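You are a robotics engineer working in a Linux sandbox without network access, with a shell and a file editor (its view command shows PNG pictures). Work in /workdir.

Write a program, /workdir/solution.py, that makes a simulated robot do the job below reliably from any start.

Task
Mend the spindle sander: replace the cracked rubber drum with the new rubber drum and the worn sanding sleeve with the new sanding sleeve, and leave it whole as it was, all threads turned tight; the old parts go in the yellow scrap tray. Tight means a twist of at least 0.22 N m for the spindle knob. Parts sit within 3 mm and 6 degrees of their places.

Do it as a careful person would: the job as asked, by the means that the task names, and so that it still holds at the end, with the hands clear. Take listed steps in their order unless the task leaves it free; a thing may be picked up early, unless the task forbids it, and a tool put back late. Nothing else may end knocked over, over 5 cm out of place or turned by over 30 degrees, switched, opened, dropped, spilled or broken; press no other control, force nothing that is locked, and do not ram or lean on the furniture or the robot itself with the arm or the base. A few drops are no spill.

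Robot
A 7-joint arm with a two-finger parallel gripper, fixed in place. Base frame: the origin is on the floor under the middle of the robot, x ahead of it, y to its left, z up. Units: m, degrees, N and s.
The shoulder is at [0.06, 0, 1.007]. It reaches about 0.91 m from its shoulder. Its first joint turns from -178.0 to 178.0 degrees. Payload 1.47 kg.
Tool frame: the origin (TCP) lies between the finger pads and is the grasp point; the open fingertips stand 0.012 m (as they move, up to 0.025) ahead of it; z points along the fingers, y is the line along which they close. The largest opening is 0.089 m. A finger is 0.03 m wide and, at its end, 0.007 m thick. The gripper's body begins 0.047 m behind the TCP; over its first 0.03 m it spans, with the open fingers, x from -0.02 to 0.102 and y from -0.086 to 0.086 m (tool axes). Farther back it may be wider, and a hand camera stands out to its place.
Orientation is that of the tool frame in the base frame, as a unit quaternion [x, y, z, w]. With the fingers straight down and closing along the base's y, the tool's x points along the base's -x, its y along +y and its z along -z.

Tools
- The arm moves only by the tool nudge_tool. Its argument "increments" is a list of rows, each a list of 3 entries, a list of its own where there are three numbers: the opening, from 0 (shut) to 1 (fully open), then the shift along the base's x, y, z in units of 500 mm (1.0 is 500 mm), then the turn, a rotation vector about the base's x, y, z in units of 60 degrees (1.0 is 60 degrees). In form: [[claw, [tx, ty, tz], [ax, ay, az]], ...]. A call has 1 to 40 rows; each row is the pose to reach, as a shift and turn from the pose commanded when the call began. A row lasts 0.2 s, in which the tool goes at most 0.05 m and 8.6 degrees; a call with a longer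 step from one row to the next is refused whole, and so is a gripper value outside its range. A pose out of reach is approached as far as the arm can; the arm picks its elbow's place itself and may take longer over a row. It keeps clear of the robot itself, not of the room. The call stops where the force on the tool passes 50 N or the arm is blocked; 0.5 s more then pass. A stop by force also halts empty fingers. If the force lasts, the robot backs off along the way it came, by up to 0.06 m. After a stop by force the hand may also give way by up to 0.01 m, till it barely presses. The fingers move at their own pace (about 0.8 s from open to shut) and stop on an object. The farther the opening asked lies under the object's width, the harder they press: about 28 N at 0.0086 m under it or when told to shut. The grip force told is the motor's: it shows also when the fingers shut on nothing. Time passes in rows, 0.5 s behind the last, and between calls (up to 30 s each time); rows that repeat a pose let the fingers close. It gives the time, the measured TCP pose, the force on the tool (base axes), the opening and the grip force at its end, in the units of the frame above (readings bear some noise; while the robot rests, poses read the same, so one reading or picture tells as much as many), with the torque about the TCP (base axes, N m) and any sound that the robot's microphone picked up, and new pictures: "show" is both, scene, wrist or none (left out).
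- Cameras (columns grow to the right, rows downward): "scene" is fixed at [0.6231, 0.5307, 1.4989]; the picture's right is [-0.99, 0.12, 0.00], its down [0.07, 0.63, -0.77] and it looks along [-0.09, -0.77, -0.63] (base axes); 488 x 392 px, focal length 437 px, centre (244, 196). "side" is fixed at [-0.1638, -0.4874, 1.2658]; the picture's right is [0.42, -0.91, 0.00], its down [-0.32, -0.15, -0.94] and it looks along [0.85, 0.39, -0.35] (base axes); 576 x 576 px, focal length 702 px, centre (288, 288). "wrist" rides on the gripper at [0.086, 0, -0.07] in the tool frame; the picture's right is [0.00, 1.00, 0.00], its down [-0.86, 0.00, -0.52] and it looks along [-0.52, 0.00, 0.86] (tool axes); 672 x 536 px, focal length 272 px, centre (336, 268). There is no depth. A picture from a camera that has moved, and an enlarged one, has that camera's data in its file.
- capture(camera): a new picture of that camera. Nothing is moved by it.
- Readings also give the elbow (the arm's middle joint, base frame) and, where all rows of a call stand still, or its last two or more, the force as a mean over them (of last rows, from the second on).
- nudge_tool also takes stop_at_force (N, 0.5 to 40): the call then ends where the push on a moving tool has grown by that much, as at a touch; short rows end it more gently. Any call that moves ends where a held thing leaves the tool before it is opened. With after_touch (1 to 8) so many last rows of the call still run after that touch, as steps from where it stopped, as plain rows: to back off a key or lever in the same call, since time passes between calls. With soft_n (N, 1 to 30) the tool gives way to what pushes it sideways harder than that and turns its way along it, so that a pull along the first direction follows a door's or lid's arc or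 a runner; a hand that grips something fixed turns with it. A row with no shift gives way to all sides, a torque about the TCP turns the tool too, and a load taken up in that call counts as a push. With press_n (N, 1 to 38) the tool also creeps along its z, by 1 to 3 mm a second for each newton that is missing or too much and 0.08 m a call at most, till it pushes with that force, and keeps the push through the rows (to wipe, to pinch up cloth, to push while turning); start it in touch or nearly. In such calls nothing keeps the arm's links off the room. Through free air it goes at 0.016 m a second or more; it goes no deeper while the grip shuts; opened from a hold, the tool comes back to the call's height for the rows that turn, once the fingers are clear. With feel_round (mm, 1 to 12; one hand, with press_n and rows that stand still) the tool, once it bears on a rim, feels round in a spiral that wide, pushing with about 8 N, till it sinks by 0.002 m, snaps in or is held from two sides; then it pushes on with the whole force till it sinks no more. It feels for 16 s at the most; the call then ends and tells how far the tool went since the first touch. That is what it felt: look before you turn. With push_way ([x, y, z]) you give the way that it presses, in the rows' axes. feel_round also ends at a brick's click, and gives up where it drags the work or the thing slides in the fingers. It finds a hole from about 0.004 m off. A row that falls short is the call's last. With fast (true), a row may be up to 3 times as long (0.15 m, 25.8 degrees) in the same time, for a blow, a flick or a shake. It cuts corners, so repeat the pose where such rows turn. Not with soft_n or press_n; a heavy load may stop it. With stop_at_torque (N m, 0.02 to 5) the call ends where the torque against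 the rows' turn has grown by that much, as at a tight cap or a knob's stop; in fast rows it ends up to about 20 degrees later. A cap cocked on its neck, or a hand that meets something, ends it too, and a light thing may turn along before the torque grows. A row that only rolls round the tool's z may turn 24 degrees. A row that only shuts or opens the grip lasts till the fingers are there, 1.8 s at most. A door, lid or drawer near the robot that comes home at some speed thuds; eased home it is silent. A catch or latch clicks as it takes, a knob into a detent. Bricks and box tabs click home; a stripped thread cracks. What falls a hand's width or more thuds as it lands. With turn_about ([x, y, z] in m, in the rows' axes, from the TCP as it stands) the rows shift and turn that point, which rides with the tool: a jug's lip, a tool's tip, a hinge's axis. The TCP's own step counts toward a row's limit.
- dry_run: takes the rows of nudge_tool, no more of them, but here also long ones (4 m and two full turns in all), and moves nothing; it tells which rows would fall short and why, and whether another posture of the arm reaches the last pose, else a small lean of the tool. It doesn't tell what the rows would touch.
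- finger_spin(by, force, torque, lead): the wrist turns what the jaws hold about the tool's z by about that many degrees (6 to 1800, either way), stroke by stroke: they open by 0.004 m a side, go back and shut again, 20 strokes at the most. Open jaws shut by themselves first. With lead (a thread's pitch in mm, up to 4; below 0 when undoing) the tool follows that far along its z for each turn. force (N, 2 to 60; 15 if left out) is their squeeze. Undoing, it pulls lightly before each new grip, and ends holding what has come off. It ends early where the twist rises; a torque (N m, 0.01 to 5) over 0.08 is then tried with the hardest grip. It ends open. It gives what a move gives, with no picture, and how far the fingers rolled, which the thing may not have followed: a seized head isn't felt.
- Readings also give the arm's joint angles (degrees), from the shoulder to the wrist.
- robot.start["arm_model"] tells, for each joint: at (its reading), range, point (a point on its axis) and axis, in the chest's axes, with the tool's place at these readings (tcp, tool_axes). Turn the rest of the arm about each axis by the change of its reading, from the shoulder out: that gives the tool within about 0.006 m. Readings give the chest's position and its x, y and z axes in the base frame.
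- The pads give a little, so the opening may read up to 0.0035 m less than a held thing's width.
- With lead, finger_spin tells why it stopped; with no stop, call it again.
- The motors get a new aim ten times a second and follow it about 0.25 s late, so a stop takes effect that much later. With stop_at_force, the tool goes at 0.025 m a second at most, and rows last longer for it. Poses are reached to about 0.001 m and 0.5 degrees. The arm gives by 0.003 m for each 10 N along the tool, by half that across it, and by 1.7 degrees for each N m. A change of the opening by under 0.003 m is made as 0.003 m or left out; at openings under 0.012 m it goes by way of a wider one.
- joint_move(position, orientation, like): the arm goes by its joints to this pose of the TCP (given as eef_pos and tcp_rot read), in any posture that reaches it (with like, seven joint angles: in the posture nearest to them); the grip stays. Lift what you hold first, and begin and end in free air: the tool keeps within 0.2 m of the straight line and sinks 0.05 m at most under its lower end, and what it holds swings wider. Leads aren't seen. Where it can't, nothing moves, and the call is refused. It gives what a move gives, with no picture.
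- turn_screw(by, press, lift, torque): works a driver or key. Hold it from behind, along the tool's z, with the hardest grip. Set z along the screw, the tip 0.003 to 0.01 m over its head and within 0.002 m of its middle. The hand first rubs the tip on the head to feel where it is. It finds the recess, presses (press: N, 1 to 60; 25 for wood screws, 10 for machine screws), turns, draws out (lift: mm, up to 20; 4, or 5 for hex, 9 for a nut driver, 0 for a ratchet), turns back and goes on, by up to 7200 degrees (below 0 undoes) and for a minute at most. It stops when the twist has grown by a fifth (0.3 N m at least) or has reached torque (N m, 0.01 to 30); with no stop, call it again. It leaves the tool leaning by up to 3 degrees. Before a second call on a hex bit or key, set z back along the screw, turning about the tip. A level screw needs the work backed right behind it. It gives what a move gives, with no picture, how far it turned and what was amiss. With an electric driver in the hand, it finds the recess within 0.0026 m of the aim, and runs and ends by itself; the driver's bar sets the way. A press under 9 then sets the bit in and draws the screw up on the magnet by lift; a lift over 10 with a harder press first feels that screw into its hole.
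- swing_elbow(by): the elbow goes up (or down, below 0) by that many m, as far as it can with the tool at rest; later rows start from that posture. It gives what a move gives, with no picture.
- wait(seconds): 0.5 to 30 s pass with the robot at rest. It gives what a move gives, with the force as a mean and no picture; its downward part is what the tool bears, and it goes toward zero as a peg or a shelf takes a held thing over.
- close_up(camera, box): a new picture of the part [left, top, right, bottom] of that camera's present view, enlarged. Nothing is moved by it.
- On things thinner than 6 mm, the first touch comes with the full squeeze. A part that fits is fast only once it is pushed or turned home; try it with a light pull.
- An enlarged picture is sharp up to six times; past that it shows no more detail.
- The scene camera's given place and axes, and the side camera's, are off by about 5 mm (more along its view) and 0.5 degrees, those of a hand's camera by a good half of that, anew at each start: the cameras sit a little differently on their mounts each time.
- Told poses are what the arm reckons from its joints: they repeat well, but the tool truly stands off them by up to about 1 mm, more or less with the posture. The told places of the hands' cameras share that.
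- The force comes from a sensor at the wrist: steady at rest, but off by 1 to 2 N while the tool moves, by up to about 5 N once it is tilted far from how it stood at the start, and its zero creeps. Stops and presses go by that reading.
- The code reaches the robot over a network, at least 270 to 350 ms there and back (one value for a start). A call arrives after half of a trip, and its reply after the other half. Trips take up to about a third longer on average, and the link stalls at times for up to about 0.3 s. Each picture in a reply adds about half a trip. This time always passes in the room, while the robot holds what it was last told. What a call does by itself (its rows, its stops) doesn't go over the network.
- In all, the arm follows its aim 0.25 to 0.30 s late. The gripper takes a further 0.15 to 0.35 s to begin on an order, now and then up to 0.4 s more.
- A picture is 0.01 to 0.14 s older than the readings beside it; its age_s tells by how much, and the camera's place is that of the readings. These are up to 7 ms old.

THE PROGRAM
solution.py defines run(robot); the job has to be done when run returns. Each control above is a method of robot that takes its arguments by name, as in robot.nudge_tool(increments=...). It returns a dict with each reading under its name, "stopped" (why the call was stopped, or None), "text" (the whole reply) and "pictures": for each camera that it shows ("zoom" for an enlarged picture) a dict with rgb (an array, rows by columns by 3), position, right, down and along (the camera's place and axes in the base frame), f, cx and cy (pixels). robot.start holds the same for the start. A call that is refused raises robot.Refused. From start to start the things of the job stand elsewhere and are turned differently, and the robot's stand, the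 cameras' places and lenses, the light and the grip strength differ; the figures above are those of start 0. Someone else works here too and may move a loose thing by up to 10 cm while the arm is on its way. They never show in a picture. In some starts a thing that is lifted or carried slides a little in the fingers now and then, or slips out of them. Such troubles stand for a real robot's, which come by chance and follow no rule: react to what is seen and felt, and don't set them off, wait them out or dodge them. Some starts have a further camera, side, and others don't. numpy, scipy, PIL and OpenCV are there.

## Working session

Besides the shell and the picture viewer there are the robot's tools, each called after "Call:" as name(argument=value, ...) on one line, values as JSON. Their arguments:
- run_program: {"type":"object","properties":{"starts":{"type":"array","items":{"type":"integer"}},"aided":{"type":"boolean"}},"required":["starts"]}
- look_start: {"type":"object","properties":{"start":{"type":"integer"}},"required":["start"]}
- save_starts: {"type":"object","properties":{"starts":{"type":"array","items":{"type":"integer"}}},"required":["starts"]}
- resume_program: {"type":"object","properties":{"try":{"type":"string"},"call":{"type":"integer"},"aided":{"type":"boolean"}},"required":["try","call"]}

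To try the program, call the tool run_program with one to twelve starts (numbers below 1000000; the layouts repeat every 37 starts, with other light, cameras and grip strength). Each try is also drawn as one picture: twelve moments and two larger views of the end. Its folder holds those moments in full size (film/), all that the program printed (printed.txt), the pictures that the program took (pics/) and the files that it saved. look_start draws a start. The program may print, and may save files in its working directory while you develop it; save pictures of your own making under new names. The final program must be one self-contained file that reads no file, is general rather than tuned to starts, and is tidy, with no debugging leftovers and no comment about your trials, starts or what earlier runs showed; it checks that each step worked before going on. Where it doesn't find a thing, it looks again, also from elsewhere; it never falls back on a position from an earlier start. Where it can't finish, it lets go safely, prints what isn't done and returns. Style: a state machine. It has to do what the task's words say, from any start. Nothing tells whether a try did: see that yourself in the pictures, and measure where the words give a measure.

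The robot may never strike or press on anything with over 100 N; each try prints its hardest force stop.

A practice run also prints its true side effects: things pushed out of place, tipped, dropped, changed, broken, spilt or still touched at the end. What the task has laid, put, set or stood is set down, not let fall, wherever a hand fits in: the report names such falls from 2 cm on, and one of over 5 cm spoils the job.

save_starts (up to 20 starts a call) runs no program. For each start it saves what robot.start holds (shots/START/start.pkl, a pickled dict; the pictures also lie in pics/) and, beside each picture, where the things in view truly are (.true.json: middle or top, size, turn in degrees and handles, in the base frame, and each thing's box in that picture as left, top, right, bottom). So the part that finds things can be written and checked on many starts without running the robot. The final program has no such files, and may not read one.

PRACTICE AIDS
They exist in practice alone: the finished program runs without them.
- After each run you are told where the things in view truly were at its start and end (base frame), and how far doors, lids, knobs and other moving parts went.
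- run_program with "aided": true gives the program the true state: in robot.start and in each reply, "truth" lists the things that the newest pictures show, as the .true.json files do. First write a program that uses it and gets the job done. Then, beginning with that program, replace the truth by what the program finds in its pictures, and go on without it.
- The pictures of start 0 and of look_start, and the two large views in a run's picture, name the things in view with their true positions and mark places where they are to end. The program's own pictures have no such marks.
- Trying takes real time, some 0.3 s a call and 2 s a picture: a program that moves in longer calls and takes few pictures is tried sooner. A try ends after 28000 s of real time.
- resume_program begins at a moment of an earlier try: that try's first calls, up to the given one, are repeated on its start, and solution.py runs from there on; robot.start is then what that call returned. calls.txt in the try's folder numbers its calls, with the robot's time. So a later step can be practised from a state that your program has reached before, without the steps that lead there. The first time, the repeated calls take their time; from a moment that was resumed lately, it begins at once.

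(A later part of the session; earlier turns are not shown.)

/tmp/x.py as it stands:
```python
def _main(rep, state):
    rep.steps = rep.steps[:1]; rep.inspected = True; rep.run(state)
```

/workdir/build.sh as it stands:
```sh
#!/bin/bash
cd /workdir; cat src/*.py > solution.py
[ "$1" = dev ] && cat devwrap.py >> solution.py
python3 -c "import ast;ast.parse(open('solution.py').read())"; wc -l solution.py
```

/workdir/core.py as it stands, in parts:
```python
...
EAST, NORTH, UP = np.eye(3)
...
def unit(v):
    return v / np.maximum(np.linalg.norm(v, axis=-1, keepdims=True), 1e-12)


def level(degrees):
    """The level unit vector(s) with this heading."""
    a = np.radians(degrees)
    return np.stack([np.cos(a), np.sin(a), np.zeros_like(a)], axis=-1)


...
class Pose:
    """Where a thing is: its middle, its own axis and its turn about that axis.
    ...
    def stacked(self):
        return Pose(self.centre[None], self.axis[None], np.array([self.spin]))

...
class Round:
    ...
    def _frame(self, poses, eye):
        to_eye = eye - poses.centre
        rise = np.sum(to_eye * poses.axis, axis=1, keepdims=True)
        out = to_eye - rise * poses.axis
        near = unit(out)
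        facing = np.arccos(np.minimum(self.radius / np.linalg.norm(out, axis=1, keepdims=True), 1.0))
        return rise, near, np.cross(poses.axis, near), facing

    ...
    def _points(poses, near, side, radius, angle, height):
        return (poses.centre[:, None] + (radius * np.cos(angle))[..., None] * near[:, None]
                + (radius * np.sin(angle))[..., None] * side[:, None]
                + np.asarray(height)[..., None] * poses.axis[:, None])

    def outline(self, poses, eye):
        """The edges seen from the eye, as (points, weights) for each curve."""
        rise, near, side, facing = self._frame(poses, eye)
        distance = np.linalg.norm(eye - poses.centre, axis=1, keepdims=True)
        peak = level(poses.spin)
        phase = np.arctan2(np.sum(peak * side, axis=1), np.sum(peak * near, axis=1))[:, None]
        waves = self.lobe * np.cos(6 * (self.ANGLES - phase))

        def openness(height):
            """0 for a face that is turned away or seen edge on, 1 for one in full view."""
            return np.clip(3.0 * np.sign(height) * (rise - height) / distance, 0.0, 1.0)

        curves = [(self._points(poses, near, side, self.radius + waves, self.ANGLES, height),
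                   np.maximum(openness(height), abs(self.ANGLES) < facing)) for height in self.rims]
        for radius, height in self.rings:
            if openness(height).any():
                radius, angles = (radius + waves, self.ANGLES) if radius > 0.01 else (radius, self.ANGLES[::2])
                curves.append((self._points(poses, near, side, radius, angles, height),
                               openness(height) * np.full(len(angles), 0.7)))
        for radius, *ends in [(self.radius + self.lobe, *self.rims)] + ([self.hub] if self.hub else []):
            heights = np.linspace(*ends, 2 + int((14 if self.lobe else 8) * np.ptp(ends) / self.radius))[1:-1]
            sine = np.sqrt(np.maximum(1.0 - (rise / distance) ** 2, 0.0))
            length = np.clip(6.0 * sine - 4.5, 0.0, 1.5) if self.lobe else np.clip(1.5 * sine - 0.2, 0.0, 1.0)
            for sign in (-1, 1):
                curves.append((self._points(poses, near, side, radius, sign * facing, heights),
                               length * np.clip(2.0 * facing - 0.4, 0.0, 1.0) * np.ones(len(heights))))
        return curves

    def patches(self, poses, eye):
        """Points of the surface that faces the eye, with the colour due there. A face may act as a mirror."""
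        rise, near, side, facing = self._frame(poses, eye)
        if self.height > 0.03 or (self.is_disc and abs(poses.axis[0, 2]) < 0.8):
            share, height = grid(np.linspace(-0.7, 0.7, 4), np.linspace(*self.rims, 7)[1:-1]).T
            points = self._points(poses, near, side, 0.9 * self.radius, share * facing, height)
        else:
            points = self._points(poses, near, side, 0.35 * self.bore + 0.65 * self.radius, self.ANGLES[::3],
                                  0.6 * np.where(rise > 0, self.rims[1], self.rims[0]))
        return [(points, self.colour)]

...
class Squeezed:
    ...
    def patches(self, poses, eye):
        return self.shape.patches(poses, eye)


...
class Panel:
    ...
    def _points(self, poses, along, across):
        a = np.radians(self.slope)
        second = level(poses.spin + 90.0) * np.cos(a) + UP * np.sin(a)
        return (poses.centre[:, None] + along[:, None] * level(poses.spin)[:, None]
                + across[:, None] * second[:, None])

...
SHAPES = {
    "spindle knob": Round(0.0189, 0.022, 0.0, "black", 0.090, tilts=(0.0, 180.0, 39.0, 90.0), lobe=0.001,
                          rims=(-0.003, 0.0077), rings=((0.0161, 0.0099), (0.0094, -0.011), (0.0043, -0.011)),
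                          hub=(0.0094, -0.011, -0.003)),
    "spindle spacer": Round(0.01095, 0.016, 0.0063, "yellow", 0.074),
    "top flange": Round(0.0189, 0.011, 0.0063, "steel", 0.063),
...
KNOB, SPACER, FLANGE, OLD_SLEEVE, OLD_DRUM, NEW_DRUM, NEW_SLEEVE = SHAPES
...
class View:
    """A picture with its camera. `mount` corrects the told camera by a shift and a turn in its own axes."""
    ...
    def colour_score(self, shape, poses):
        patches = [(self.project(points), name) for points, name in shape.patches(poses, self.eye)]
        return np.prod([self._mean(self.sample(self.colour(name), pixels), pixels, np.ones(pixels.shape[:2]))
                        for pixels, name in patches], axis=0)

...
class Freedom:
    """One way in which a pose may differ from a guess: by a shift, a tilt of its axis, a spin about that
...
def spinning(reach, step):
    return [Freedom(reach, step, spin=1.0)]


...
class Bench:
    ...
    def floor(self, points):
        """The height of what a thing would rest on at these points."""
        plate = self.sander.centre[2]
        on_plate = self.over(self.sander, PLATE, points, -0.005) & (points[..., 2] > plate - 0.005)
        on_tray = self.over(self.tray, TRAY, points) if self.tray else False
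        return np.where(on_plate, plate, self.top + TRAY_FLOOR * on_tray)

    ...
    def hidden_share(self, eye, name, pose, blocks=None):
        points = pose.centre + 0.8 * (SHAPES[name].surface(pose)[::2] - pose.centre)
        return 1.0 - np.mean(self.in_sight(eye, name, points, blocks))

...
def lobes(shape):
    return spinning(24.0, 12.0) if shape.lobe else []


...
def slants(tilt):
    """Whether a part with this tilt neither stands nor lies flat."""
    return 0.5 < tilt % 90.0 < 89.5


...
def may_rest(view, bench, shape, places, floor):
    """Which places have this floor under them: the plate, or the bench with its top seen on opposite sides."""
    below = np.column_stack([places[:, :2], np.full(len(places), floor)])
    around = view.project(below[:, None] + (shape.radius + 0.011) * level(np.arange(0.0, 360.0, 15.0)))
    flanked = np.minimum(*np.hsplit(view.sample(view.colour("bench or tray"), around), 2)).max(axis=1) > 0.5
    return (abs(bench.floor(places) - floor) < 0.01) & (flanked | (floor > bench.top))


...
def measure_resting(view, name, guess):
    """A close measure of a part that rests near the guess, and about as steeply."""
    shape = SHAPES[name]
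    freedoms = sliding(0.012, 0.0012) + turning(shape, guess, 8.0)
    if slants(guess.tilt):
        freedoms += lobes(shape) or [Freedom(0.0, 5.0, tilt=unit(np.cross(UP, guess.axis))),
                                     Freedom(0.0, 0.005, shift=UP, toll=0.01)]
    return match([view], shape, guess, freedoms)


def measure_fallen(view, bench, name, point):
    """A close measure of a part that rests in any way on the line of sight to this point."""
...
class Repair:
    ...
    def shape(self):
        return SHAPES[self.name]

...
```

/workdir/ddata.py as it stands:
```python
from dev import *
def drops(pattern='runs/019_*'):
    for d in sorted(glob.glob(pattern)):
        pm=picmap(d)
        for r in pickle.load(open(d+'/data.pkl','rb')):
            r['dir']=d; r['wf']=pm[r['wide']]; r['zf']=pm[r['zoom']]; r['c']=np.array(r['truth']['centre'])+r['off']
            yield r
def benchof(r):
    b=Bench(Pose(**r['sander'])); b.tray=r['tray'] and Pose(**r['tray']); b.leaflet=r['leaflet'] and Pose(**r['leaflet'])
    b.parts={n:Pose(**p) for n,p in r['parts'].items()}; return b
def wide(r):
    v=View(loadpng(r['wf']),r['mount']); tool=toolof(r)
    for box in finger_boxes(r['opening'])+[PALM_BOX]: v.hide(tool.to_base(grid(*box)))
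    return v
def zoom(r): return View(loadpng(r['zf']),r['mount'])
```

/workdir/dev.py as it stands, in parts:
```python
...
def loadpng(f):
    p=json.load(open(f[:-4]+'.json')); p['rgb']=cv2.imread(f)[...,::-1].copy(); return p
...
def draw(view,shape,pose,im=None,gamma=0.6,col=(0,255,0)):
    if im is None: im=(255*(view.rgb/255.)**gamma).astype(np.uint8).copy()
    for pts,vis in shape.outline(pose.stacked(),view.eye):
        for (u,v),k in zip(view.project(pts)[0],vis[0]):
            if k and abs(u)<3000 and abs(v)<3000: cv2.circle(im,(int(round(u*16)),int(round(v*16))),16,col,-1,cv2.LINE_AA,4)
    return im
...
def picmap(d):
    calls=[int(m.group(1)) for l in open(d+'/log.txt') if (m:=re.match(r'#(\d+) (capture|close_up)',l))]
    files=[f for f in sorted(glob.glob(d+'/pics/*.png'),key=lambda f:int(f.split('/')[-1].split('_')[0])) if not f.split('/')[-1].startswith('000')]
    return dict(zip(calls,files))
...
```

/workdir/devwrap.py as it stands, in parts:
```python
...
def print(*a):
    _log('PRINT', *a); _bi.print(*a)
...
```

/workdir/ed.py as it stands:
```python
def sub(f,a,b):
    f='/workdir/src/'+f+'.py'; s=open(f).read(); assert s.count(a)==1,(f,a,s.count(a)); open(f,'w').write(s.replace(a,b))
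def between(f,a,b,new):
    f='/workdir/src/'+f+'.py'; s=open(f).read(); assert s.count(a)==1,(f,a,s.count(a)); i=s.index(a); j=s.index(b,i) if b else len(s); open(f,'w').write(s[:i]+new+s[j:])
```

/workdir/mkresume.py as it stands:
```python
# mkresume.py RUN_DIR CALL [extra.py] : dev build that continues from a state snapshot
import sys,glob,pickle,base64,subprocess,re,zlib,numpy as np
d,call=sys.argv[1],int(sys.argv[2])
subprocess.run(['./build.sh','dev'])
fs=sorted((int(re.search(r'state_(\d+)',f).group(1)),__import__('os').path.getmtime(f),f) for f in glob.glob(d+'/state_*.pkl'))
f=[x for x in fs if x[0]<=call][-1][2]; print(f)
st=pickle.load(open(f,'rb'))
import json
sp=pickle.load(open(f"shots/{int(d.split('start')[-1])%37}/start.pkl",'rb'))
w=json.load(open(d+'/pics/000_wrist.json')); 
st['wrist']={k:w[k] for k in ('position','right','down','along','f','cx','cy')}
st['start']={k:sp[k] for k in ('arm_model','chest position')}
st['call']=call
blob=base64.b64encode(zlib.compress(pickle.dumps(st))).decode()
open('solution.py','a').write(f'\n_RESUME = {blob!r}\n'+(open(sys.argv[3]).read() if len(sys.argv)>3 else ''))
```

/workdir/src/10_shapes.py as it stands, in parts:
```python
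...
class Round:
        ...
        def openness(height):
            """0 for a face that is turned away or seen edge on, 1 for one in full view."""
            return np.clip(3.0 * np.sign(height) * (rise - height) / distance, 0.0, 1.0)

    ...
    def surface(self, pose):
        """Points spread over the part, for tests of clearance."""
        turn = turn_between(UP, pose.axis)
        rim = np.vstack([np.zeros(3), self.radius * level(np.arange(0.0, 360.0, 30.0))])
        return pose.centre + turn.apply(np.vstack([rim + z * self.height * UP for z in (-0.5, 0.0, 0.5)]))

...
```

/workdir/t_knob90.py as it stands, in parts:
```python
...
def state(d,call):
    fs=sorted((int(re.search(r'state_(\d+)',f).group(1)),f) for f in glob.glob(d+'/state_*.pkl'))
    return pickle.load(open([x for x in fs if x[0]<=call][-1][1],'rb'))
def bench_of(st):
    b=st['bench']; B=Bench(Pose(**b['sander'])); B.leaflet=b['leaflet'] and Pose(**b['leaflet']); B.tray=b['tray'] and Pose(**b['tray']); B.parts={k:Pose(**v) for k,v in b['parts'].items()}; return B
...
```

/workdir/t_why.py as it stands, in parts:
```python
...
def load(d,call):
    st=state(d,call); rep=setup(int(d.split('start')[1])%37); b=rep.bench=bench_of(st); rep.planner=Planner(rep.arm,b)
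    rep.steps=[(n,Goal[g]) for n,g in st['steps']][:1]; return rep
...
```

View /workdir/v/a.jpg

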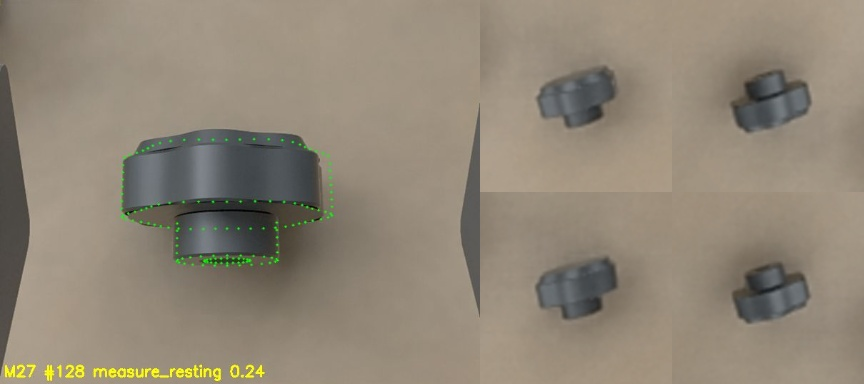

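```bash
cd /workdir && cat > t_k3.py <<'EOF'
from t_knob90 import *
from multiprocessing import Pool
import sys
J=[]
for d in ('runs/029_start145','runs/028_start148','runs/030_start148','runs/024_start129','runs/022_start107','runs/022_start108','runs/028_start146','runs/028_start149','runs/028_start153'):
    seen=set(); n=0
    for r in pickle.load(open(d+'/rec.pkl','rb')):
        t=r['truth']
        if r['name']==KNOB and r['who']=='measure_resting' and t and t.get('tilt',0)>20 and r['calls'][0] not in seen and np.linalg.norm(r['guess']['centre']-t['centre'])<0.012:
            seen.add(r['calls'][0]); n+=1
            if n<=7: J.append((d,r))
def one(j):
    d,r=j; k=r['calls'][0]; st=state(d,k); b=bench_of(st); b.parts.pop(KNOB,None); v=View(loadpng(picmap(d)[k]),st['mount']); c=np.array(r['truth']['centre'])
    m=measure_fallen(v,b,KNOB,r['guess']['centre'])
    im=draw(v,SHAPES[KNOB],m.pose) if m.pose else v.rgb
    return (f"{d[-12:]} #{k} tt{r['truth']['tilt']} s{m.score:.2f} c{v.colour_score(SHAPES[KNOB],m.pose.stacked())[0] if m.pose else 0:.2f} t{m.pose.tilt if m.pose else -1:.0f} e{1000*np.linalg.norm(m.pose.centre-c) if m.pose else -1:.1f}",m.score,cv2.resize(im,(268,214))[...,::-1])
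if __name__=='__main__':
    with Pool(2) as P: O=P.map(one,J,1)
    L=[o[0] for o in O]
    for i in range(0,len(L),3): print(' | '.join(L[i:i+3]))
    print(np.mean([o[1] for o in O])); T=[o[2] for o in sorted(O,key=lambda o:o[1])[:8]]
    cv2.imwrite('v/a.jpg',np.vstack([np.hstack(T[:4]),np.hstack(T[4:])]))
EOF
OMP_NUM_THREADS=1 python3 t_k3.py
python3 - <<'EOF'
from ed import *
sub('10_shapes','''        peak = level(poses.spin)
        phase = np.arctan2(np.sum(peak * side, axis=1), np.sum(peak * near, axis=1))[:, None]
        waves = self.lobe * np.cos(6 * (self.ANGLES - phase))
''','''        waves = self._waves(poses, near, side)
''')
sub('10_shapes','''    def outline(self, poses, eye):
        """The edges seen from the eye, as (points, weights) for each curve."""
''','''    def _waves(self, poses, near, side):
        """How far the lobes stand out all round. The spin is the heading of a lobe once the part is stood up."""
        peak, top = level(poses.spin), poses.axis * np.sign(poses.axis[:, 2:] + 0.3)
        peak -= np.sum(peak * top, axis=1, keepdims=True) * (top + UP) / (1.0 + top[:, 2:])
        phase = np.arctan2(np.sum(peak * side, axis=1), np.sum(peak * near, axis=1))
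        return self.lobe * np.cos(6 * (self.ANGLES - phase[:, None]))

    def outline(self, poses, eye):
        """The edges seen from the eye, as (points, weights) for each curve."""
''')
between('10_shapes','''        for radius, *ends in [(self.radius + self.lobe''','''    def patches(self, poses, eye):
        """Points of the surface''','''        sine = np.sqrt(np.maximum(1.0 - (rise / distance) ** 2, 0.0))
        length = np.clip(6.0 * sine - 4.5, 0.0, 1.5) if self.lobe else np.clip(1.5 * sine - 0.2, 0.0, 1.0)
        for radius, *ends in [(self.radius + waves, *self.rims)] + ([self.hub] if self.hub else []):
            heights = np.linspace(*ends, 2 + int((14 if self.lobe else 8) * np.ptp(ends) / np.mean(radius)))[1:-1]
            for angle in (-facing, facing):
                extent = np.max(radius * np.cos(self.ANGLES - angle), axis=1, keepdims=True) if self.lobe else self.radius
                curves.append((self._points(poses, near, side, extent, angle, heights),
                               length * np.clip(2.0 * facing - 0.4, 0.0, 1.0) * np.ones(len(heights))))
        return curves

''')
sub('10_shapes','''        if self.height > 0.03 or (self.is_disc and abs(poses.axis[0, 2]) < 0.8):''','''        if self.height > self.width or abs(poses.axis[0, 2]) < 0.7:''')
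sub('45_find','''    if slants(guess.tilt):
        freedoms += lobes(shape) or [Freedom(0.0, 5.0, tilt=unit(np.cross(UP, guess.axis))),
                                     Freedom(0.0, 0.005, shift=UP, toll=0.01)]
''','''    if shape.lobe and not guess.stands:
        freedoms += lobes(shape) if slants(guess.tilt) else spinning(0.0, 15.0)
    elif slants(guess.tilt):
        freedoms += [Freedom(0.0, 5.0, tilt=unit(np.cross(UP, guess.axis))), Freedom(0.0, 0.005, shift=UP, toll=0.01)]
''')
EOF
./build.sh; OMP_NUM_THREADS=1 python3 t_k3.py
```

```text
029_start145 #39 tt180 s0.52 c1.00 t180 e1.2 | 029_start145 #43 tt180 s0.42 c1.00 t180 e1.5 | 029_start145 #46 tt180 s0.43 c1.00 t180 e1.2
029_start145 #67 tt180 s0.45 c1.00 t180 e1.7 | 029_start145 #89 tt180 s0.36 c1.00 t180 e1.6 | 029_start145 #128 tt90 s0.25 c0.56 t90 e0.9
029_start145 #133 tt90 s0.29 c1.00 t90 e0.5 | 028_start148 #272 tt90 s0.20 c0.59 t90 e2.2 | 028_start148 #279 tt90 s0.34 c1.00 t90 e2.2
028_start148 #291 tt90 s0.18 c1.00 t90 e7.8 | 028_start148 #300 tt90 s0.26 c1.00 t90 e2.8 | 028_start148 #307 tt90 s0.36 c0.99 t90 e1.9
028_start148 #319 tt90 s0.37 c1.00 t90 e2.2 | 028_start148 #336 tt90 s0.36 c0.97 t90 e1.9 | 030_start148 #319 tt90 s0.00 c0.00 t-1 e-1.0
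030_start148 #335 tt90 s0.38 c0.98 t90 e2.6 | 030_start148 #344 tt90 s0.00 c0.00 t-1 e-1.0 | 030_start148 #360 tt90 s0.35 c1.00 t90 e1.7
024_start129 #56 tt90 s0.32 c0.81 t90 e1.2 | 024_start129 #60 tt90 s0.23 c1.00 t90 e1.3 | 024_start129 #61 tt90 s0.23 c1.00 t90 e1.2
024_start129 #62 tt90 s0.24 c1.00 t90 e3.1 | 024_start129 #68 tt90 s0.30 c1.00 t90 e2.5 | 024_start129 #72 tt90 s0.26 c0.94 t90 e1.5
024_start129 #81 tt90 s0.34 c1.00 t90 e1.6 | 022_start108 #49 tt180 s0.46 c1.00 t180 e1.8 | 022_start108 #60 tt180 s0.27 c1.00 t180 e2.8
022_start108 #79 tt180 s0.57 c1.00 t180 e1.5 | 022_start108 #89 tt180 s0.29 c1.00 t180 e1.5 | 022_start108 #111 tt90 s0.25 c0.50 t90 e1.2
022_start108 #120 tt90 s0.26 c1.00 t90 e3.6 | 022_start108 #124 tt90 s0.24 c0.56 t90 e1.3 | 028_start146 #363 tt180 s0.26 c0.62 t180 e1.1
028_start146 #371 tt180 s0.40 c1.00 t180 e1.7 | 028_start146 #373 tt180 s0.42 c1.00 t180 e1.6 | 028_start146 #380 tt180 s0.42 c1.00 t180 e1.7
028_start146 #383 tt180 s0.43 c1.00 t180 e1.8 | 028_start146 #400 tt180 s0.42 c1.00 t180 e1.9 | 028_start146 #403 tt180 s0.44 c1.00 t180 e1.8
0.3232395471306905
1818 solution.py
029_start145 #39 tt180 s0.52 c1.00 t180 e1.2 | 029_start145 #43 tt180 s0.42 c1.00 t180 e1.5 | 029_start145 #46 tt180 s0.43 c1.00 t180 e1.2
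029_start145 #67 tt180 s0.45 c1.00 t180 e1.7 | 029_start145 #89 tt180 s0.36 c1.00 t180 e1.6 | 029_start145 #128 tt90 s0.37 c1.00 t90 e1.1
029_start145 #133 tt90 s0.37 c1.00 t90 e0.4 | 028_start148 #272 tt90 s0.26 c1.00 t90 e2.2 | 028_start148 #279 tt90 s0.38 c1.00 t90 e2.2
028_start148 #291 tt90 s0.29 c1.00 t90 e1.4 | 028_start148 #300 tt90 s0.35 c1.00 t90 e2.3 | 028_start148 #307 tt90 s0.33 c1.00 t90 e1.9
028_start148 #319 tt90 s0.34 c1.00 t90 e2.2 | 028_start148 #336 tt90 s0.33 c1.00 t90 e1.9 | 030_start148 #319 tt90 s0.00 c0.00 t-1 e-1.0
030_start148 #335 tt90 s0.36 c1.00 t90 e2.8 | 030_start148 #344 tt90 s0.00 c0.00 t-1 e-1.0 | 030_start148 #360 tt90 s0.32 c1.00 t90 e1.7
024_start129 #56 tt90 s0.30 c0.75 t90 e1.0 | 024_start129 #60 tt90 s0.30 c1.00 t90 e2.3 | 024_start129 #61 tt90 s0.28 c1.00 t90 e2.1
024_start129 #62 tt90 s0.32 c1.00 t90 e2.2 | 024_start129 #68 tt90 s0.32 c1.00 t90 e1.7 | 024_start129 #72 tt90 s0.32 c1.00 t90 e1.4
024_start129 #81 tt90 s0.28 c0.75 t90 e1.8 | 022_start108 #49 tt180 s0.46 c1.00 t180 e1.8 | 022_start108 #60 tt180 s0.29 c1.00 t180 e2.8
022_start108 #79 tt180 s0.57 c1.00 t180 e1.5 | 022_start108 #89 tt180 s0.32 c1.00 t180 e1.5 | 022_start108 #111 tt90 s0.38 c1.00 t90 e1.4
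022_start108 #120 tt90 s0.41 c1.00 t90 e1.9 | 022_start108 #124 tt90 s0.38 c1.00 t90 e1.3 | 028_start146 #363 tt180 s0.26 c0.62 t180 e1.1
028_start146 #371 tt180 s0.40 c1.00 t180 e1.7 | 028_start146 #373 tt180 s0.42 c1.00 t180 e1.6 | 028_start146 #380 tt180 s0.42 c1.00 t180 e1.7
028_start146 #383 tt180 s0.43 c1.00 t180 e1.8 | 028_start146 #400 tt180 s0.42 c1.00 t180 e1.9 | 028_start146 #403 tt180 s0.44 c1.00 t180 e1.8
0.3485570440078231
```

View /workdir/v/a.jpg

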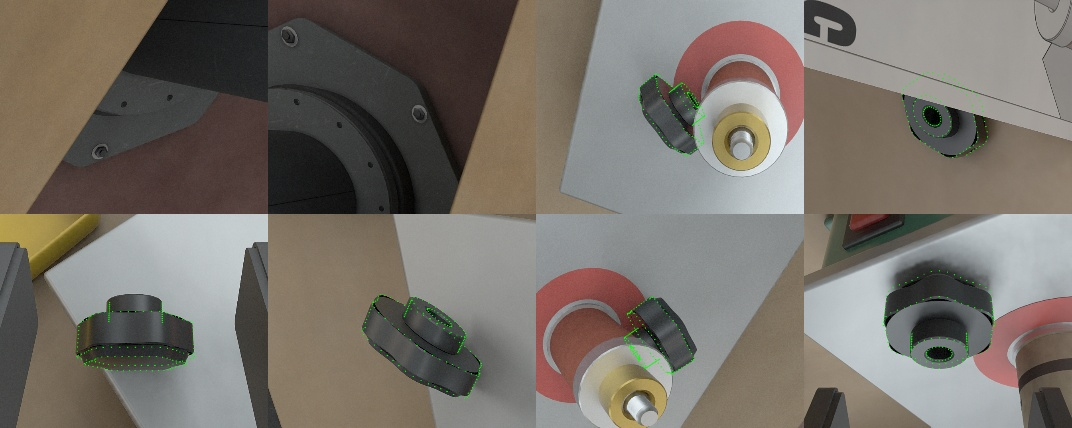

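```bash
cd /workdir && cat > t_k4.py <<'EOF'
from t_knob90 import *
from multiprocessing import Pool
T,F=[],[]
for d in ('runs/028_start148','runs/024_start129','runs/022_start107','runs/022_start108','runs/028_start146','runs/029_start145'):
    seen=set(); n=m=0
    R=[r for r in pickle.load(open(d+'/rec.pkl','rb')) if r['name']==KNOB and r['who']=='measure_resting' and r['truth'] and abs(r['pose']['axis'][2])<.1]
    for r in sorted(R,key=lambda r:-r['score']):
        t=r['truth']; e=np.linalg.norm(r['pose']['centre']-t['centre']); key=tuple(np.round(r['pose']['centre']*50))
        if r['calls'][0] in seen: continue
        if t.get('tilt')==90 and e<0.005 and n<6: T.append((d,r)); n+=1; seen.add(r['calls'][0])
        if e>0.04 and m<6 and key not in seen: F.append((d,r)); m+=1; seen.add(key); seen.add(r['calls'][0])
def pic(d,k):
    pm=picmap(d); return pm[k] if k in pm else None
def one(j):
    d,r=j; k=r['calls'][0]; st=state(d,k); b=bench_of(st); b.parts.pop(KNOB,None); v=View(loadpng(picmap(d)[k]),st['mount'])
    points=SHAPES[KNOB].surface(Pose(r['guess']['centre']))
    m=measure_resting(v,KNOB,Pose(**r['guess']))
    ok=m.pose and may_rest(v,b,SHAPES[KNOB],m.pose.centre[None],b.floor(m.pose.centre))[0] and b.hidden_share(v.eye,KNOB,m.pose)<0.6
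    return (m.score if ok else 0,cv2.resize(draw(v,SHAPES[KNOB],m.pose) if m.pose else v.rgb,(268,214))[...,::-1])
if __name__=='__main__':
    with Pool(2) as P: A=P.map(one,T,1); B=P.map(one,F,1)
    print('true',np.sort([o[0] for o in A]).round(2)); print('false',np.sort([o[0] for o in B]).round(2)[::-1][:16])
    A.sort(key=lambda o:o[0]); B.sort(key=lambda o:-o[0])
    cv2.imwrite('v/a.jpg',np.vstack([np.hstack([o[1] for o in A[:4]]),np.hstack([o[1] for o in B[:4]])]))
EOF
OMP_NUM_THREADS=1 python3 t_k4.py; cp src/10_shapes.py /tmp/10.py
python3 - <<'EOF'
from ed import *
between('10_shapes','''        curves = [(self._points(poses, near, side, self.radius + waves''','''        for radius, *ends in''','''        sine = np.sqrt(np.maximum(1.0 - (rise / distance) ** 2, 0.0))
        length = np.clip(6.0 * sine - 4.5, 0.0, 1.5) if self.lobe else np.clip(1.5 * sine - 0.2, 0.0, 1.0)
        in_front = abs(self.ANGLES) < facing
        curves = [(self._points(poses, near, side, self.radius + waves, self.ANGLES, height),
                   np.maximum(openness(height), in_front)) for height in self.rims]
        for radius, height in self.rings:
            shown = np.maximum(0.7 * openness(height), in_front * length * (self.lobe > 0.0 and radius > 0.005))
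            if shown.any():
                radius, every = (radius + waves, 1) if radius > 0.01 else (radius, 2)
                curves.append((self._points(poses, near, side, radius, self.ANGLES[::every], height), shown[:, ::every]))
''')
EOF
OMP_NUM_THREADS=1 python3 t_k4.py
```

```text
true [0.28 0.32 0.32 0.33 0.33 0.33 0.34 0.34 0.35 0.35 0.35 0.36 0.37 0.37
 0.38 0.38 0.38 0.39]
false [0.3  0.28 0.23 0.19 0.   0.   0.   0.   0.   0.   0.   0.   0.   0.
 0.   0.  ]
true [0.33 0.34 0.35 0.35 0.36 0.36 0.36 0.36 0.4  0.41 0.41 0.42 0.42 0.42
 0.43 0.43 0.43 0.43]
false [0.26 0.22 0.22 0.   0.   0.   0.   0.   0.   0.   0.   0.   0.   0.
 0.   0.  ]
```

View /workdir/v/a.jpg

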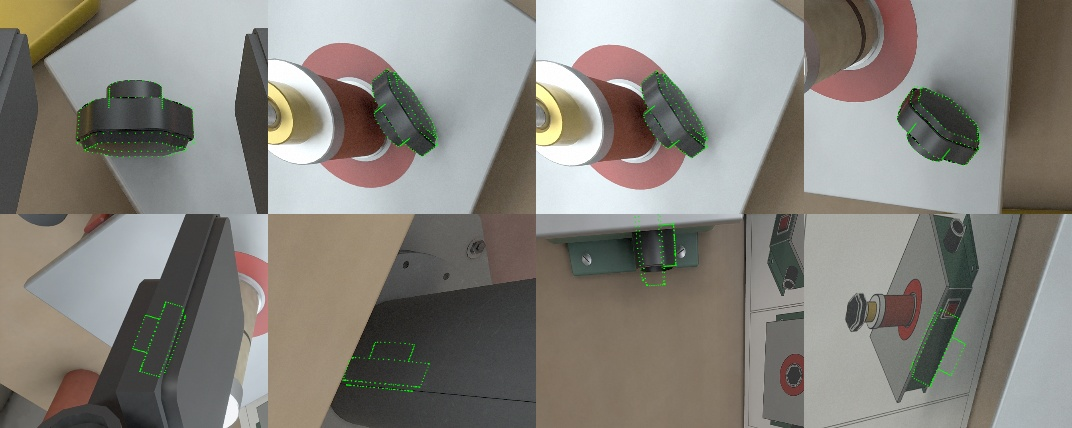

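```bash
cd /workdir && python3 - <<'EOF'
from ed import *
between('10_shapes','''    def outline(self, poses, eye):
        """The edges seen from the eye''','''    def patches(self, poses, eye):
        """Points of the surface''','''    def outline(self, poses, eye):
        """The edges seen from the eye, as (points, weights) for each curve."""
        rise, near, side, facing = self._frame(poses, eye)
        waves, in_front = self._waves(poses, near, side), abs(self.ANGLES) < facing
        distance = np.linalg.norm(eye - poses.centre, axis=1, keepdims=True)
        sine = np.sqrt(np.maximum(1.0 - (rise / distance) ** 2, 0.0))
        side_on = np.clip(6.0 * sine - 4.5, 0.0, 1.5) if self.lobe else np.clip(1.5 * sine - 0.2, 0.0, 1.0)

        def openness(height):
            """0 for a face that is turned away or seen edge on, 1 for one in full view."""
            return np.clip(3.0 * np.sign(height) * (rise - height) / distance, 0.0, 1.0)

        def curve(radius, angle, height, weights):
            return self._points(poses, near, side, radius, angle, height), weights

        curves = [curve(self.radius + waves, self.ANGLES, height, np.maximum(openness(height), in_front))
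                  for height in self.rims]
        for radius, height in self.rings:
            stands_out = self.lobe > 0.0 and radius >= self.hub[0]
            weights = np.maximum(0.7 * openness(height), stands_out * side_on * in_front)
            if weights.any():
                radius, every = (radius + waves, 1) if radius > 0.01 else (radius, 2)
                curves.append(curve(radius, self.ANGLES[::every], height, weights[:, ::every]))
        for radius, *ends in [(self.radius + waves, *self.rims)] + ([self.hub] if self.hub else []):
            heights = np.linspace(*ends, 2 + int((14 if self.lobe else 8) * np.ptp(ends) / np.mean(radius)))[1:-1]
            weights = side_on * np.clip(2.0 * facing - 0.4, 0.0, 1.0) * np.ones(len(heights))
            for angle in (-facing, facing):
                extent = np.max(radius * np.cos(self.ANGLES - angle), axis=1, keepdims=True)
                curves.append(curve(extent, angle, heights, weights))
        return curves

''')
EOF
./build.sh; OMP_NUM_THREADS=1 python3 t_k4.py; ls runs/029_start145/state_012*; head -3 runs/029_start145/calls.txt; python3 mkresume.py runs/029_start145 125 /tmp/x.py
```

```text
1822 solution.py
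true [0.33 0.34 0.35 0.35 0.36 0.36 0.36 0.36 0.4  0.41 0.41 0.42 0.42 0.42
 0.43 0.43 0.43 0.43]
false [0.26 0.22 0.22 0.   0.   0.   0.   0.   0.   0.   0.   0.   0.   0.
 0.   0.  ]
runs/029_start145/state_0125_verify.pkl
runs/029_start145/state_0128_recover.pkl
1 6.8 s joint_move
2 7.1 s capture
3 7.7 s close_up
1968 solution.py
runs/029_start145/state_0125_verify.pklTraceback (most recent call last):
  File "/workdir/mkresume.py", line 10, in <module>
    w=json.load(open(d+'/pics/000_wrist.json'));
                ~~~~^^^^^^^^^^^^^^^^^^^^^^^^^^
FileNotFoundError: [Errno 2] No such file or directory: 'runs/029_start145/pics/000_wrist.json'
```

```bash
cd /workdir && ls && ls runs | tail -30 && wc -l src/*.py && cat build.sh && cat mkresume.py && cat /tmp/x.py
```

```text
base.py
build.sh
core.py
ddata.py
dev.py
devwrap.py
ed.py
fl.py
lg.sh
mkresume.py
mont.py
old
pics
runs
shots
solution.py
src
start0
t_benchcol.py
t_body.py
t_body2.py
t_c2.py
t_cal.py
t_case.py
t_col.py
t_dh.py
t_dim.py
t_drop.py
t_dsum.py
t_false.py
t_fit.py
t_fit2.py
t_fl90.py
t_fl90b.py
t_hand.py
t_held.py
t_k3.py
t_k4.py
t_knob.py
t_knob90.py
t_knob90b.py
t_leaf.py
t_other.py
t_p2.py
t_p3.py
t_p4.py
t_p5.py
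t_p6.py
t_plan.py
t_plan2.py
t_rect.py
t_ring.py
t_slides.py
t_sq.py
t_sur.py
t_way.py
t_why.py
t_why2.py
tab.py
tab2.py
v
x_drop.py
x_knob.py
024_start128
024_start129
024_start130
024_start131
025_start132
025_start133
025_start134
025_start135
025_start136
025_start137
025_start138
025_start139
025_start140
025_start141
025_start142
025_start143
026_start139
027_start139
028_start144
028_start145
028_start146
028_start147
028_start148
028_start149
028_start150
028_start151
028_start152
028_start153
029_start145
030_start148
  103 src/00_head.py
  229 src/10_shapes.py
  211 src/20_vision.py
  261 src/30_arm.py
  392 src/40_bench.py
  138 src/45_find.py
  488 src/50_repair.py
 1822 total
#!/bin/bash
cd /workdir; cat src/*.py > solution.py
[ "$1" = dev ] && cat devwrap.py >> solution.py
python3 -c "import ast;ast.parse(open('solution.py').read())"; wc -l solution.py
# mkresume.py RUN_DIR CALL [extra.py] : dev build that continues from a state snapshot
import sys,glob,pickle,base64,subprocess,re,zlib,numpy as np
d,call=sys.argv[1],int(sys.argv[2])
subprocess.run(['./build.sh','dev'])
fs=sorted((int(re.search(r'state_(\d+)',f).group(1)),__import__('os').path.getmtime(f),f) for f in glob.glob(d+'/state_*.pkl'))
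f=[x for x in fs if x[0]<=call][-1][2]; print(f)
st=pickle.load(open(f,'rb'))
import json
sp=pickle.load(open(f"shots/{int(d.split('start')[-1])%37}/start.pkl",'rb'))
w=json.load(open(d+'/pics/000_wrist.json')); 
st['wrist']={k:w[k] for k in ('position','right','down','along','f','cx','cy')}
st['start']={k:sp[k] for k in ('arm_model','chest position')}
st['call']=call
blob=base64.b64encode(zlib.compress(pickle.dumps(st))).decode()
open('solution.py','a').write(f'\n_RESUME = {blob!r}\n'+(open(sys.argv[3]).read() if len(sys.argv)>3 else ''))
def _main(rep, state):
    rep.steps = rep.steps[:1]; rep.inspected = True; rep.run(state)
```

```bash
cd /workdir && cat src/00_head.py src/10_shapes.py
```

```text
"""Mends the spindle sander: strips the spindle, scraps the old drum and sleeve, fits the new ones.

Lengths are in metres, angles in degrees, forces in newtons; places are in the robot's base frame.
"""

import heapq
from dataclasses import dataclass, field, replace
from enum import Enum, auto
from functools import lru_cache

import cv2
import numpy as np
from scipy.ndimage import maximum_filter1d
from scipy.optimize import least_squares
from scipy.spatial.transform import Rotation as Rot


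class Setback(Exception):
    """A step did not go as meant; the state machine decides how to go on."""


# ---------------------------------------------------------------------------
# Geometry
# ---------------------------------------------------------------------------

EAST, NORTH, UP = np.eye(3)


def wrap(degrees):
    return (degrees + 180.0) % 360.0 - 180.0


def unit(v):
    return v / np.maximum(np.linalg.norm(v, axis=-1, keepdims=True), 1e-12)


def level(degrees):
    """The level unit vector(s) with this heading."""
    a = np.radians(degrees)
    return np.stack([np.cos(a), np.sin(a), np.zeros_like(a)], axis=-1)


def tilted(degrees, heading=0.0):
    """The unit vector that is tilted by this angle from the vertical towards the heading."""
    return np.cos(np.radians(degrees)) * UP + np.sin(np.radians(degrees)) * level(heading)


def heading_of(v):
    return np.degrees(np.arctan2(v[..., 1], v[..., 0]))


def angle_between(a, b):
    return float(np.degrees(np.arctan2(np.linalg.norm(np.cross(a, b)), np.dot(a, b))))


def turn_between(a, b):
    """The shortest rotation that takes direction a to direction b."""
    return Rot.from_rotvec(unit(np.cross(a, b) + 1e-9 * EAST) * angle_between(a, b), degrees=True)


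def level_gap(a, b):
    return np.hypot(a[..., 0] - b[..., 0], a[..., 1] - b[..., 1])


def at_height(point, z):
    return np.array([point[0], point[1], z])


def grid(*axes):
    return np.stack(np.meshgrid(*axes, indexing="ij"), axis=-1).reshape(-1, len(axes))


def span(half, step):
    n = int(round(half / step))
    return np.arange(-n, n + 1) * step


@dataclass
class Pose:
    """Where a thing is: its middle, its own axis and its turn about that axis.

    The matcher stacks many poses along a first array axis."""
    centre: np.ndarray
    axis: np.ndarray = field(default_factory=UP.copy)
    spin: float = 0.0

    @property
    def tilt(self):
        return angle_between(self.axis, UP)

    @property
    def stands(self):
        """On one of its faces, either way up."""
        return not 10.0 < self.tilt < 170.0

    def offset(self, along, across, up=0.0):
        return self.centre + along * level(self.spin) + across * level(self.spin + 90.0) + up * UP

    def stacked(self):
        return Pose(self.centre[None], self.axis[None], np.array([self.spin]))

    def __getitem__(self, index):
        return Pose(self.centre[index], self.axis[index], self.spin[index])


# ---------------------------------------------------------------------------
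# What the things look like
# ---------------------------------------------------------------------------

# Each colour is a test on brightness, log(red / green) and log(green / blue).
COLOURS = {
    "insert red": lambda lum, rg, gb: (rg > 0.2) & (gb < 0.16) & (gb < 0.4 * rg) & (lum > 40),
    "abrasive red": lambda lum, rg, gb: (rg > 0.42) & (gb > 0.08),
    "black": lambda lum, rg, gb: (abs(rg) < 0.22) & (abs(gb) < 0.2) & (rg + gb < 0.24) & (lum < 85),
    "rubber black": lambda lum, rg, gb: (abs(rg) < 0.22) & (abs(gb) < 0.2) & (rg + gb < 0.24) & (lum < 55),
    "grey": lambda lum, rg, gb: (abs(rg) < 0.19) & (gb > -0.2) & (gb < 0.36) & (lum > 24) & (lum < 120),
    "steel": lambda lum, rg, gb: (abs(rg) < 0.2) & (abs(gb) < 0.2) & (rg + gb < 0.24) & (lum > 60),
    "paper": lambda lum, rg, gb: (abs(rg) < 0.2) & (abs(gb) < 0.22) & (rg + gb < 0.3) & (lum > 60),
    "tan": lambda lum, rg, gb: (rg > -0.02) & (rg < 0.33) & (gb > 0.08) & (gb < 0.5),
    "yellow": lambda lum, rg, gb: (rg > -0.05) & (rg < 0.5) & (gb > 0.42),
    "bench or tray": lambda lum, rg, gb: (rg + gb > 0.14) & (gb > rg - 0.1),
}


@dataclass
class Round:
    """A turned part: a tube with chamfered ends, or a knob with six lobes.

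    Its side runs between the heights `rims`; `rings` (radius, height) are the edges on its faces. It can
    come to rest at the `tilts`. It is gripped `squeeze` under its width, with the fingertips `grip_height`
    short of its far end. On the spindle its foot sits `seat` over the sander's plate."""
    radius: float
    height: float
    bore: float
    colour: str
    seat: float
    squeeze: float = 0.012
    grip_height: float = 0.003
    tilts: tuple = (0.0, 90.0)
    soft: bool = False
    lobe: float = 0.0
    rims: tuple = None
    rings: tuple = None
    hub: tuple = None

    ANGLES = np.linspace(-np.pi, np.pi, 48, endpoint=False)
    CHAMFER = 0.0005

    def __post_init__(self):
        self.width, self.is_disc = 2 * self.radius, self.height < self.radius
        ends = np.array([-1.0, 1.0]) * self.height / 2
        self.rims = self.rims or tuple(ends - np.sign(ends) * self.CHAMFER)
        self.rings = self.rings or tuple(grid([self.radius - self.CHAMFER, self.bore], ends))

    def _frame(self, poses, eye):
        to_eye = eye - poses.centre
        rise = np.sum(to_eye * poses.axis, axis=1, keepdims=True)
        out = to_eye - rise * poses.axis
        near = unit(out)
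        facing = np.arccos(np.minimum(self.radius / np.linalg.norm(out, axis=1, keepdims=True), 1.0))
        return rise, near, np.cross(poses.axis, near), facing

    @staticmethod
    def _points(poses, near, side, radius, angle, height):
        return (poses.centre[:, None] + (radius * np.cos(angle))[..., None] * near[:, None]
                + (radius * np.sin(angle))[..., None] * side[:, None]
                + np.asarray(height)[..., None] * poses.axis[:, None])

    def _waves(self, poses, near, side):
        """How far the lobes stand out all round. The spin is the heading of a lobe once the part is stood up."""
        peak, top = level(poses.spin), poses.axis * np.sign(poses.axis[:, 2:] + 0.3)
        peak -= np.sum(peak * top, axis=1, keepdims=True) * (top + UP) / (1.0 + top[:, 2:])
        phase = np.arctan2(np.sum(peak * side, axis=1), np.sum(peak * near, axis=1))
        return self.lobe * np.cos(6 * (self.ANGLES - phase[:, None]))

    def outline(self, poses, eye):
        """The edges seen from the eye, as (points, weights) for each curve."""
        rise, near, side, facing = self._frame(poses, eye)
        waves, in_front = self._waves(poses, near, side), abs(self.ANGLES) < facing
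        distance = np.linalg.norm(eye - poses.centre, axis=1, keepdims=True)
        sine = np.sqrt(np.maximum(1.0 - (rise / distance) ** 2, 0.0))
        side_on = np.clip(6.0 * sine - 4.5, 0.0, 1.5) if self.lobe else np.clip(1.5 * sine - 0.2, 0.0, 1.0)

        def openness(height):
            """0 for a face that is turned away or seen edge on, 1 for one in full view."""
            return np.clip(3.0 * np.sign(height) * (rise - height) / distance, 0.0, 1.0)

        def curve(radius, angle, height, weights):
            return self._points(poses, near, side, radius, angle, height), weights

        curves = [curve(self.radius + waves, self.ANGLES, height, np.maximum(openness(height), in_front))
                  for height in self.rims]
        for radius, height in self.rings:
            stands_out = self.lobe > 0.0 and radius >= self.hub[0]
            weights = np.maximum(0.7 * openness(height), stands_out * side_on * in_front)
            if weights.any():
                radius, every = (radius + waves, 1) if radius > 0.01 else (radius, 2)
                curves.append(curve(radius, self.ANGLES[::every], height, weights[:, ::every]))
        for radius, *ends in [(self.radius + waves, *self.rims)] + ([self.hub] if self.hub else []):
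            heights = np.linspace(*ends, 2 + int((14 if self.lobe else 8) * np.ptp(ends) / np.mean(radius)))[1:-1]
            weights = side_on * np.clip(2.0 * facing - 0.4, 0.0, 1.0) * np.ones(len(heights))
            for angle in (-facing, facing):
                extent = np.max(radius * np.cos(self.ANGLES - angle), axis=1, keepdims=True)
                curves.append(curve(extent, angle, heights, weights))
        return curves

    def patches(self, poses, eye):
        """Points of the surface that faces the eye, with the colour due there. A face may act as a mirror."""
        rise, near, side, facing = self._frame(poses, eye)
        if self.height > self.width or abs(poses.axis[0, 2]) < 0.7:
            share, height = grid(np.linspace(-0.7, 0.7, 4), np.linspace(*self.rims, 7)[1:-1]).T
            points = self._points(poses, near, side, 0.9 * self.radius, share * facing, height)
        else:
            points = self._points(poses, near, side, 0.35 * self.bore + 0.65 * self.radius, self.ANGLES[::3],
                                  0.6 * np.where(rise > 0, self.rims[1], self.rims[0]))
        return [(points, self.colour)]

    def surface(self, pose):
        """Points spread over the part, for tests of clearance."""
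        turn = turn_between(UP, pose.axis)
        rim = np.vstack([np.zeros(3), self.radius * level(np.arange(0.0, 360.0, 30.0))])
        return pose.centre + turn.apply(np.vstack([rim + z * self.height * UP for z in (-0.5, 0.0, 0.5)]))

    def underside(self, axis):
        """How far the part reaches below its middle."""
        profile = [(self.radius, height) for height in self.rims] + list(self.rings)
        reaches = [radius * np.hypot(axis[0], axis[1]) - height * axis[2] for radius, height in profile]
        return max(reaches + [abs(axis[2]) * self.height / 2])

    def span(self, held):
        """How wide the part is between the fingers, which hold it by its side or by its ends."""
        return self.height if by_ends(held) else self.width


def by_ends(held):
    return abs(held.axis[1]) > 0.7


@dataclass
class Squeezed:
    """A soft part, flattened by a share of its width along the way that the fingers close."""
    shape: Round
    closing: np.ndarray
    share: float
    lobe = 0.0

    def outline(self, poses, eye):
        flatten = self.share * np.outer(self.closing, self.closing)
        return [(points - (points - poses.centre[:, None]) @ flatten, weights)
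                for points, weights in self.shape.outline(poses, eye)]

    def patches(self, poses, eye):
        return self.shape.patches(poses, eye)


@dataclass
class Panel:
    """A rectangle with rounded-off corners, level or raised about its length by `slope` degrees."""
    length: float
    width: float
    colour: str
    corner: float = 0.0
    slope: float = 0.0

    def _points(self, poses, along, across):
        a = np.radians(self.slope)
        second = level(poses.spin + 90.0) * np.cos(a) + UP * np.sin(a)
        return (poses.centre[:, None] + along[:, None] * level(poses.spin)[:, None]
                + across[:, None] * second[:, None])

    def outline(self, poses, eye):
        run, fixed = np.linspace(-1, 1, 20), np.ones(20)
        x, y = self.length / 2, self.width / 2
        sides = [(run * (x - self.corner), fixed * y * s) for s in (-1, 1)]
        sides += [(fixed * x * s, run * (y - self.corner)) for s in (-1, 1)]
        return [(self._points(poses, *side), np.ones((len(poses.centre), 20))) for side in sides]

    def patches(self, poses, eye):
        along, across = grid(span(0.42, 0.21) * self.length, span(0.42, 0.21) * self.width).T
        return [(self._points(poses, along, across), self.colour)]


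@dataclass
class Insert:
    """The red ring that is let into the sander's plate round the spindle."""
    radius: float

    CIRCLE = level(np.arange(0.0, 360.0, 5.0))

    def outline(self, poses, eye):
        points = poses.centre[:, None] + self.radius * self.CIRCLE
        return [(points, np.ones(points.shape[:2]))]

    def patches(self, poses, eye):
        centre, circle = poses.centre[:, None], self.CIRCLE[::4]
        return [(centre + 0.82 * self.radius * circle, "insert red"),
                (centre + np.vstack([0.045 * circle, 0.07 * circle]), "steel")]


INSERT = Insert(0.0359)
PLATE = Panel(0.18, 0.16, "steel", corner=0.004)
TRAY = Panel(0.108, 0.148, "yellow", corner=0.012)
LEAFLET = Panel(0.42, 0.304, "paper", slope=60.0)

DRUM = Round(0.0158, 0.0598, 0.0063, "rubber black", 0.003, 0.006, 0.038, (0.0, 90.0, 67.0, 42.0), soft=True)
SLEEVE = Round(0.0178, 0.059, 0.01655, "abrasive red", 0.003, 0.006, 0.038, DRUM.tilts, soft=True)
SHAPES = {
    "spindle knob": Round(0.0189, 0.022, 0.0, "black", 0.090, tilts=(0.0, 180.0, 39.0, 90.0), lobe=0.001,
                          rims=(-0.003, 0.0077), rings=((0.0161, 0.0099), (0.0094, -0.011), (0.0043, -0.011)),
                          hub=(0.0094, -0.011, -0.003)),
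    "spindle spacer": Round(0.01095, 0.016, 0.0063, "yellow", 0.074),
    "top flange": Round(0.0189, 0.011, 0.0063, "steel", 0.063),
    "worn sanding sleeve": replace(SLEEVE, colour="tan"),
    "cracked rubber drum": replace(DRUM, colour="grey", squeeze=0.010, soft=False),
    "new rubber drum": DRUM,
    "new sanding sleeve": SLEEVE,
}
KNOB, SPACER, FLANGE, OLD_SLEEVE, OLD_DRUM, NEW_DRUM, NEW_SLEEVE = SHAPES

USUAL_PLATE_HEIGHT = 0.824  # a first guess only: the survey measures it
SANDER_HEIGHT = 0.084       # from the bench to the plate
SHAFT_RADIUS = 0.006
STUD_TOP = 0.103            # over the plate
THREAD_RUN = 0.007          # how far the knob travels on its thread
THREAD_PITCH_MM = 1.25
TRAY_FLOOR, TRAY_RIM = 0.004, 0.030

# The sander's housing, foot, dust port and switch: their ranges along, across and over the plate's middle.
SANDER_BOXES = [((-0.08, 0.08), (-0.07, 0.07), (-SANDER_HEIGHT, -0.014)),
                ((-0.10, 0.10), (-0.054, 0.054), (-SANDER_HEIGHT, -0.079)),
                ((0.08, 0.111), (0.003, 0.037), (-0.062, -0.026)),
                ((0.03, 0.068), (-0.08, -0.07), (-0.062, -0.022))]
```

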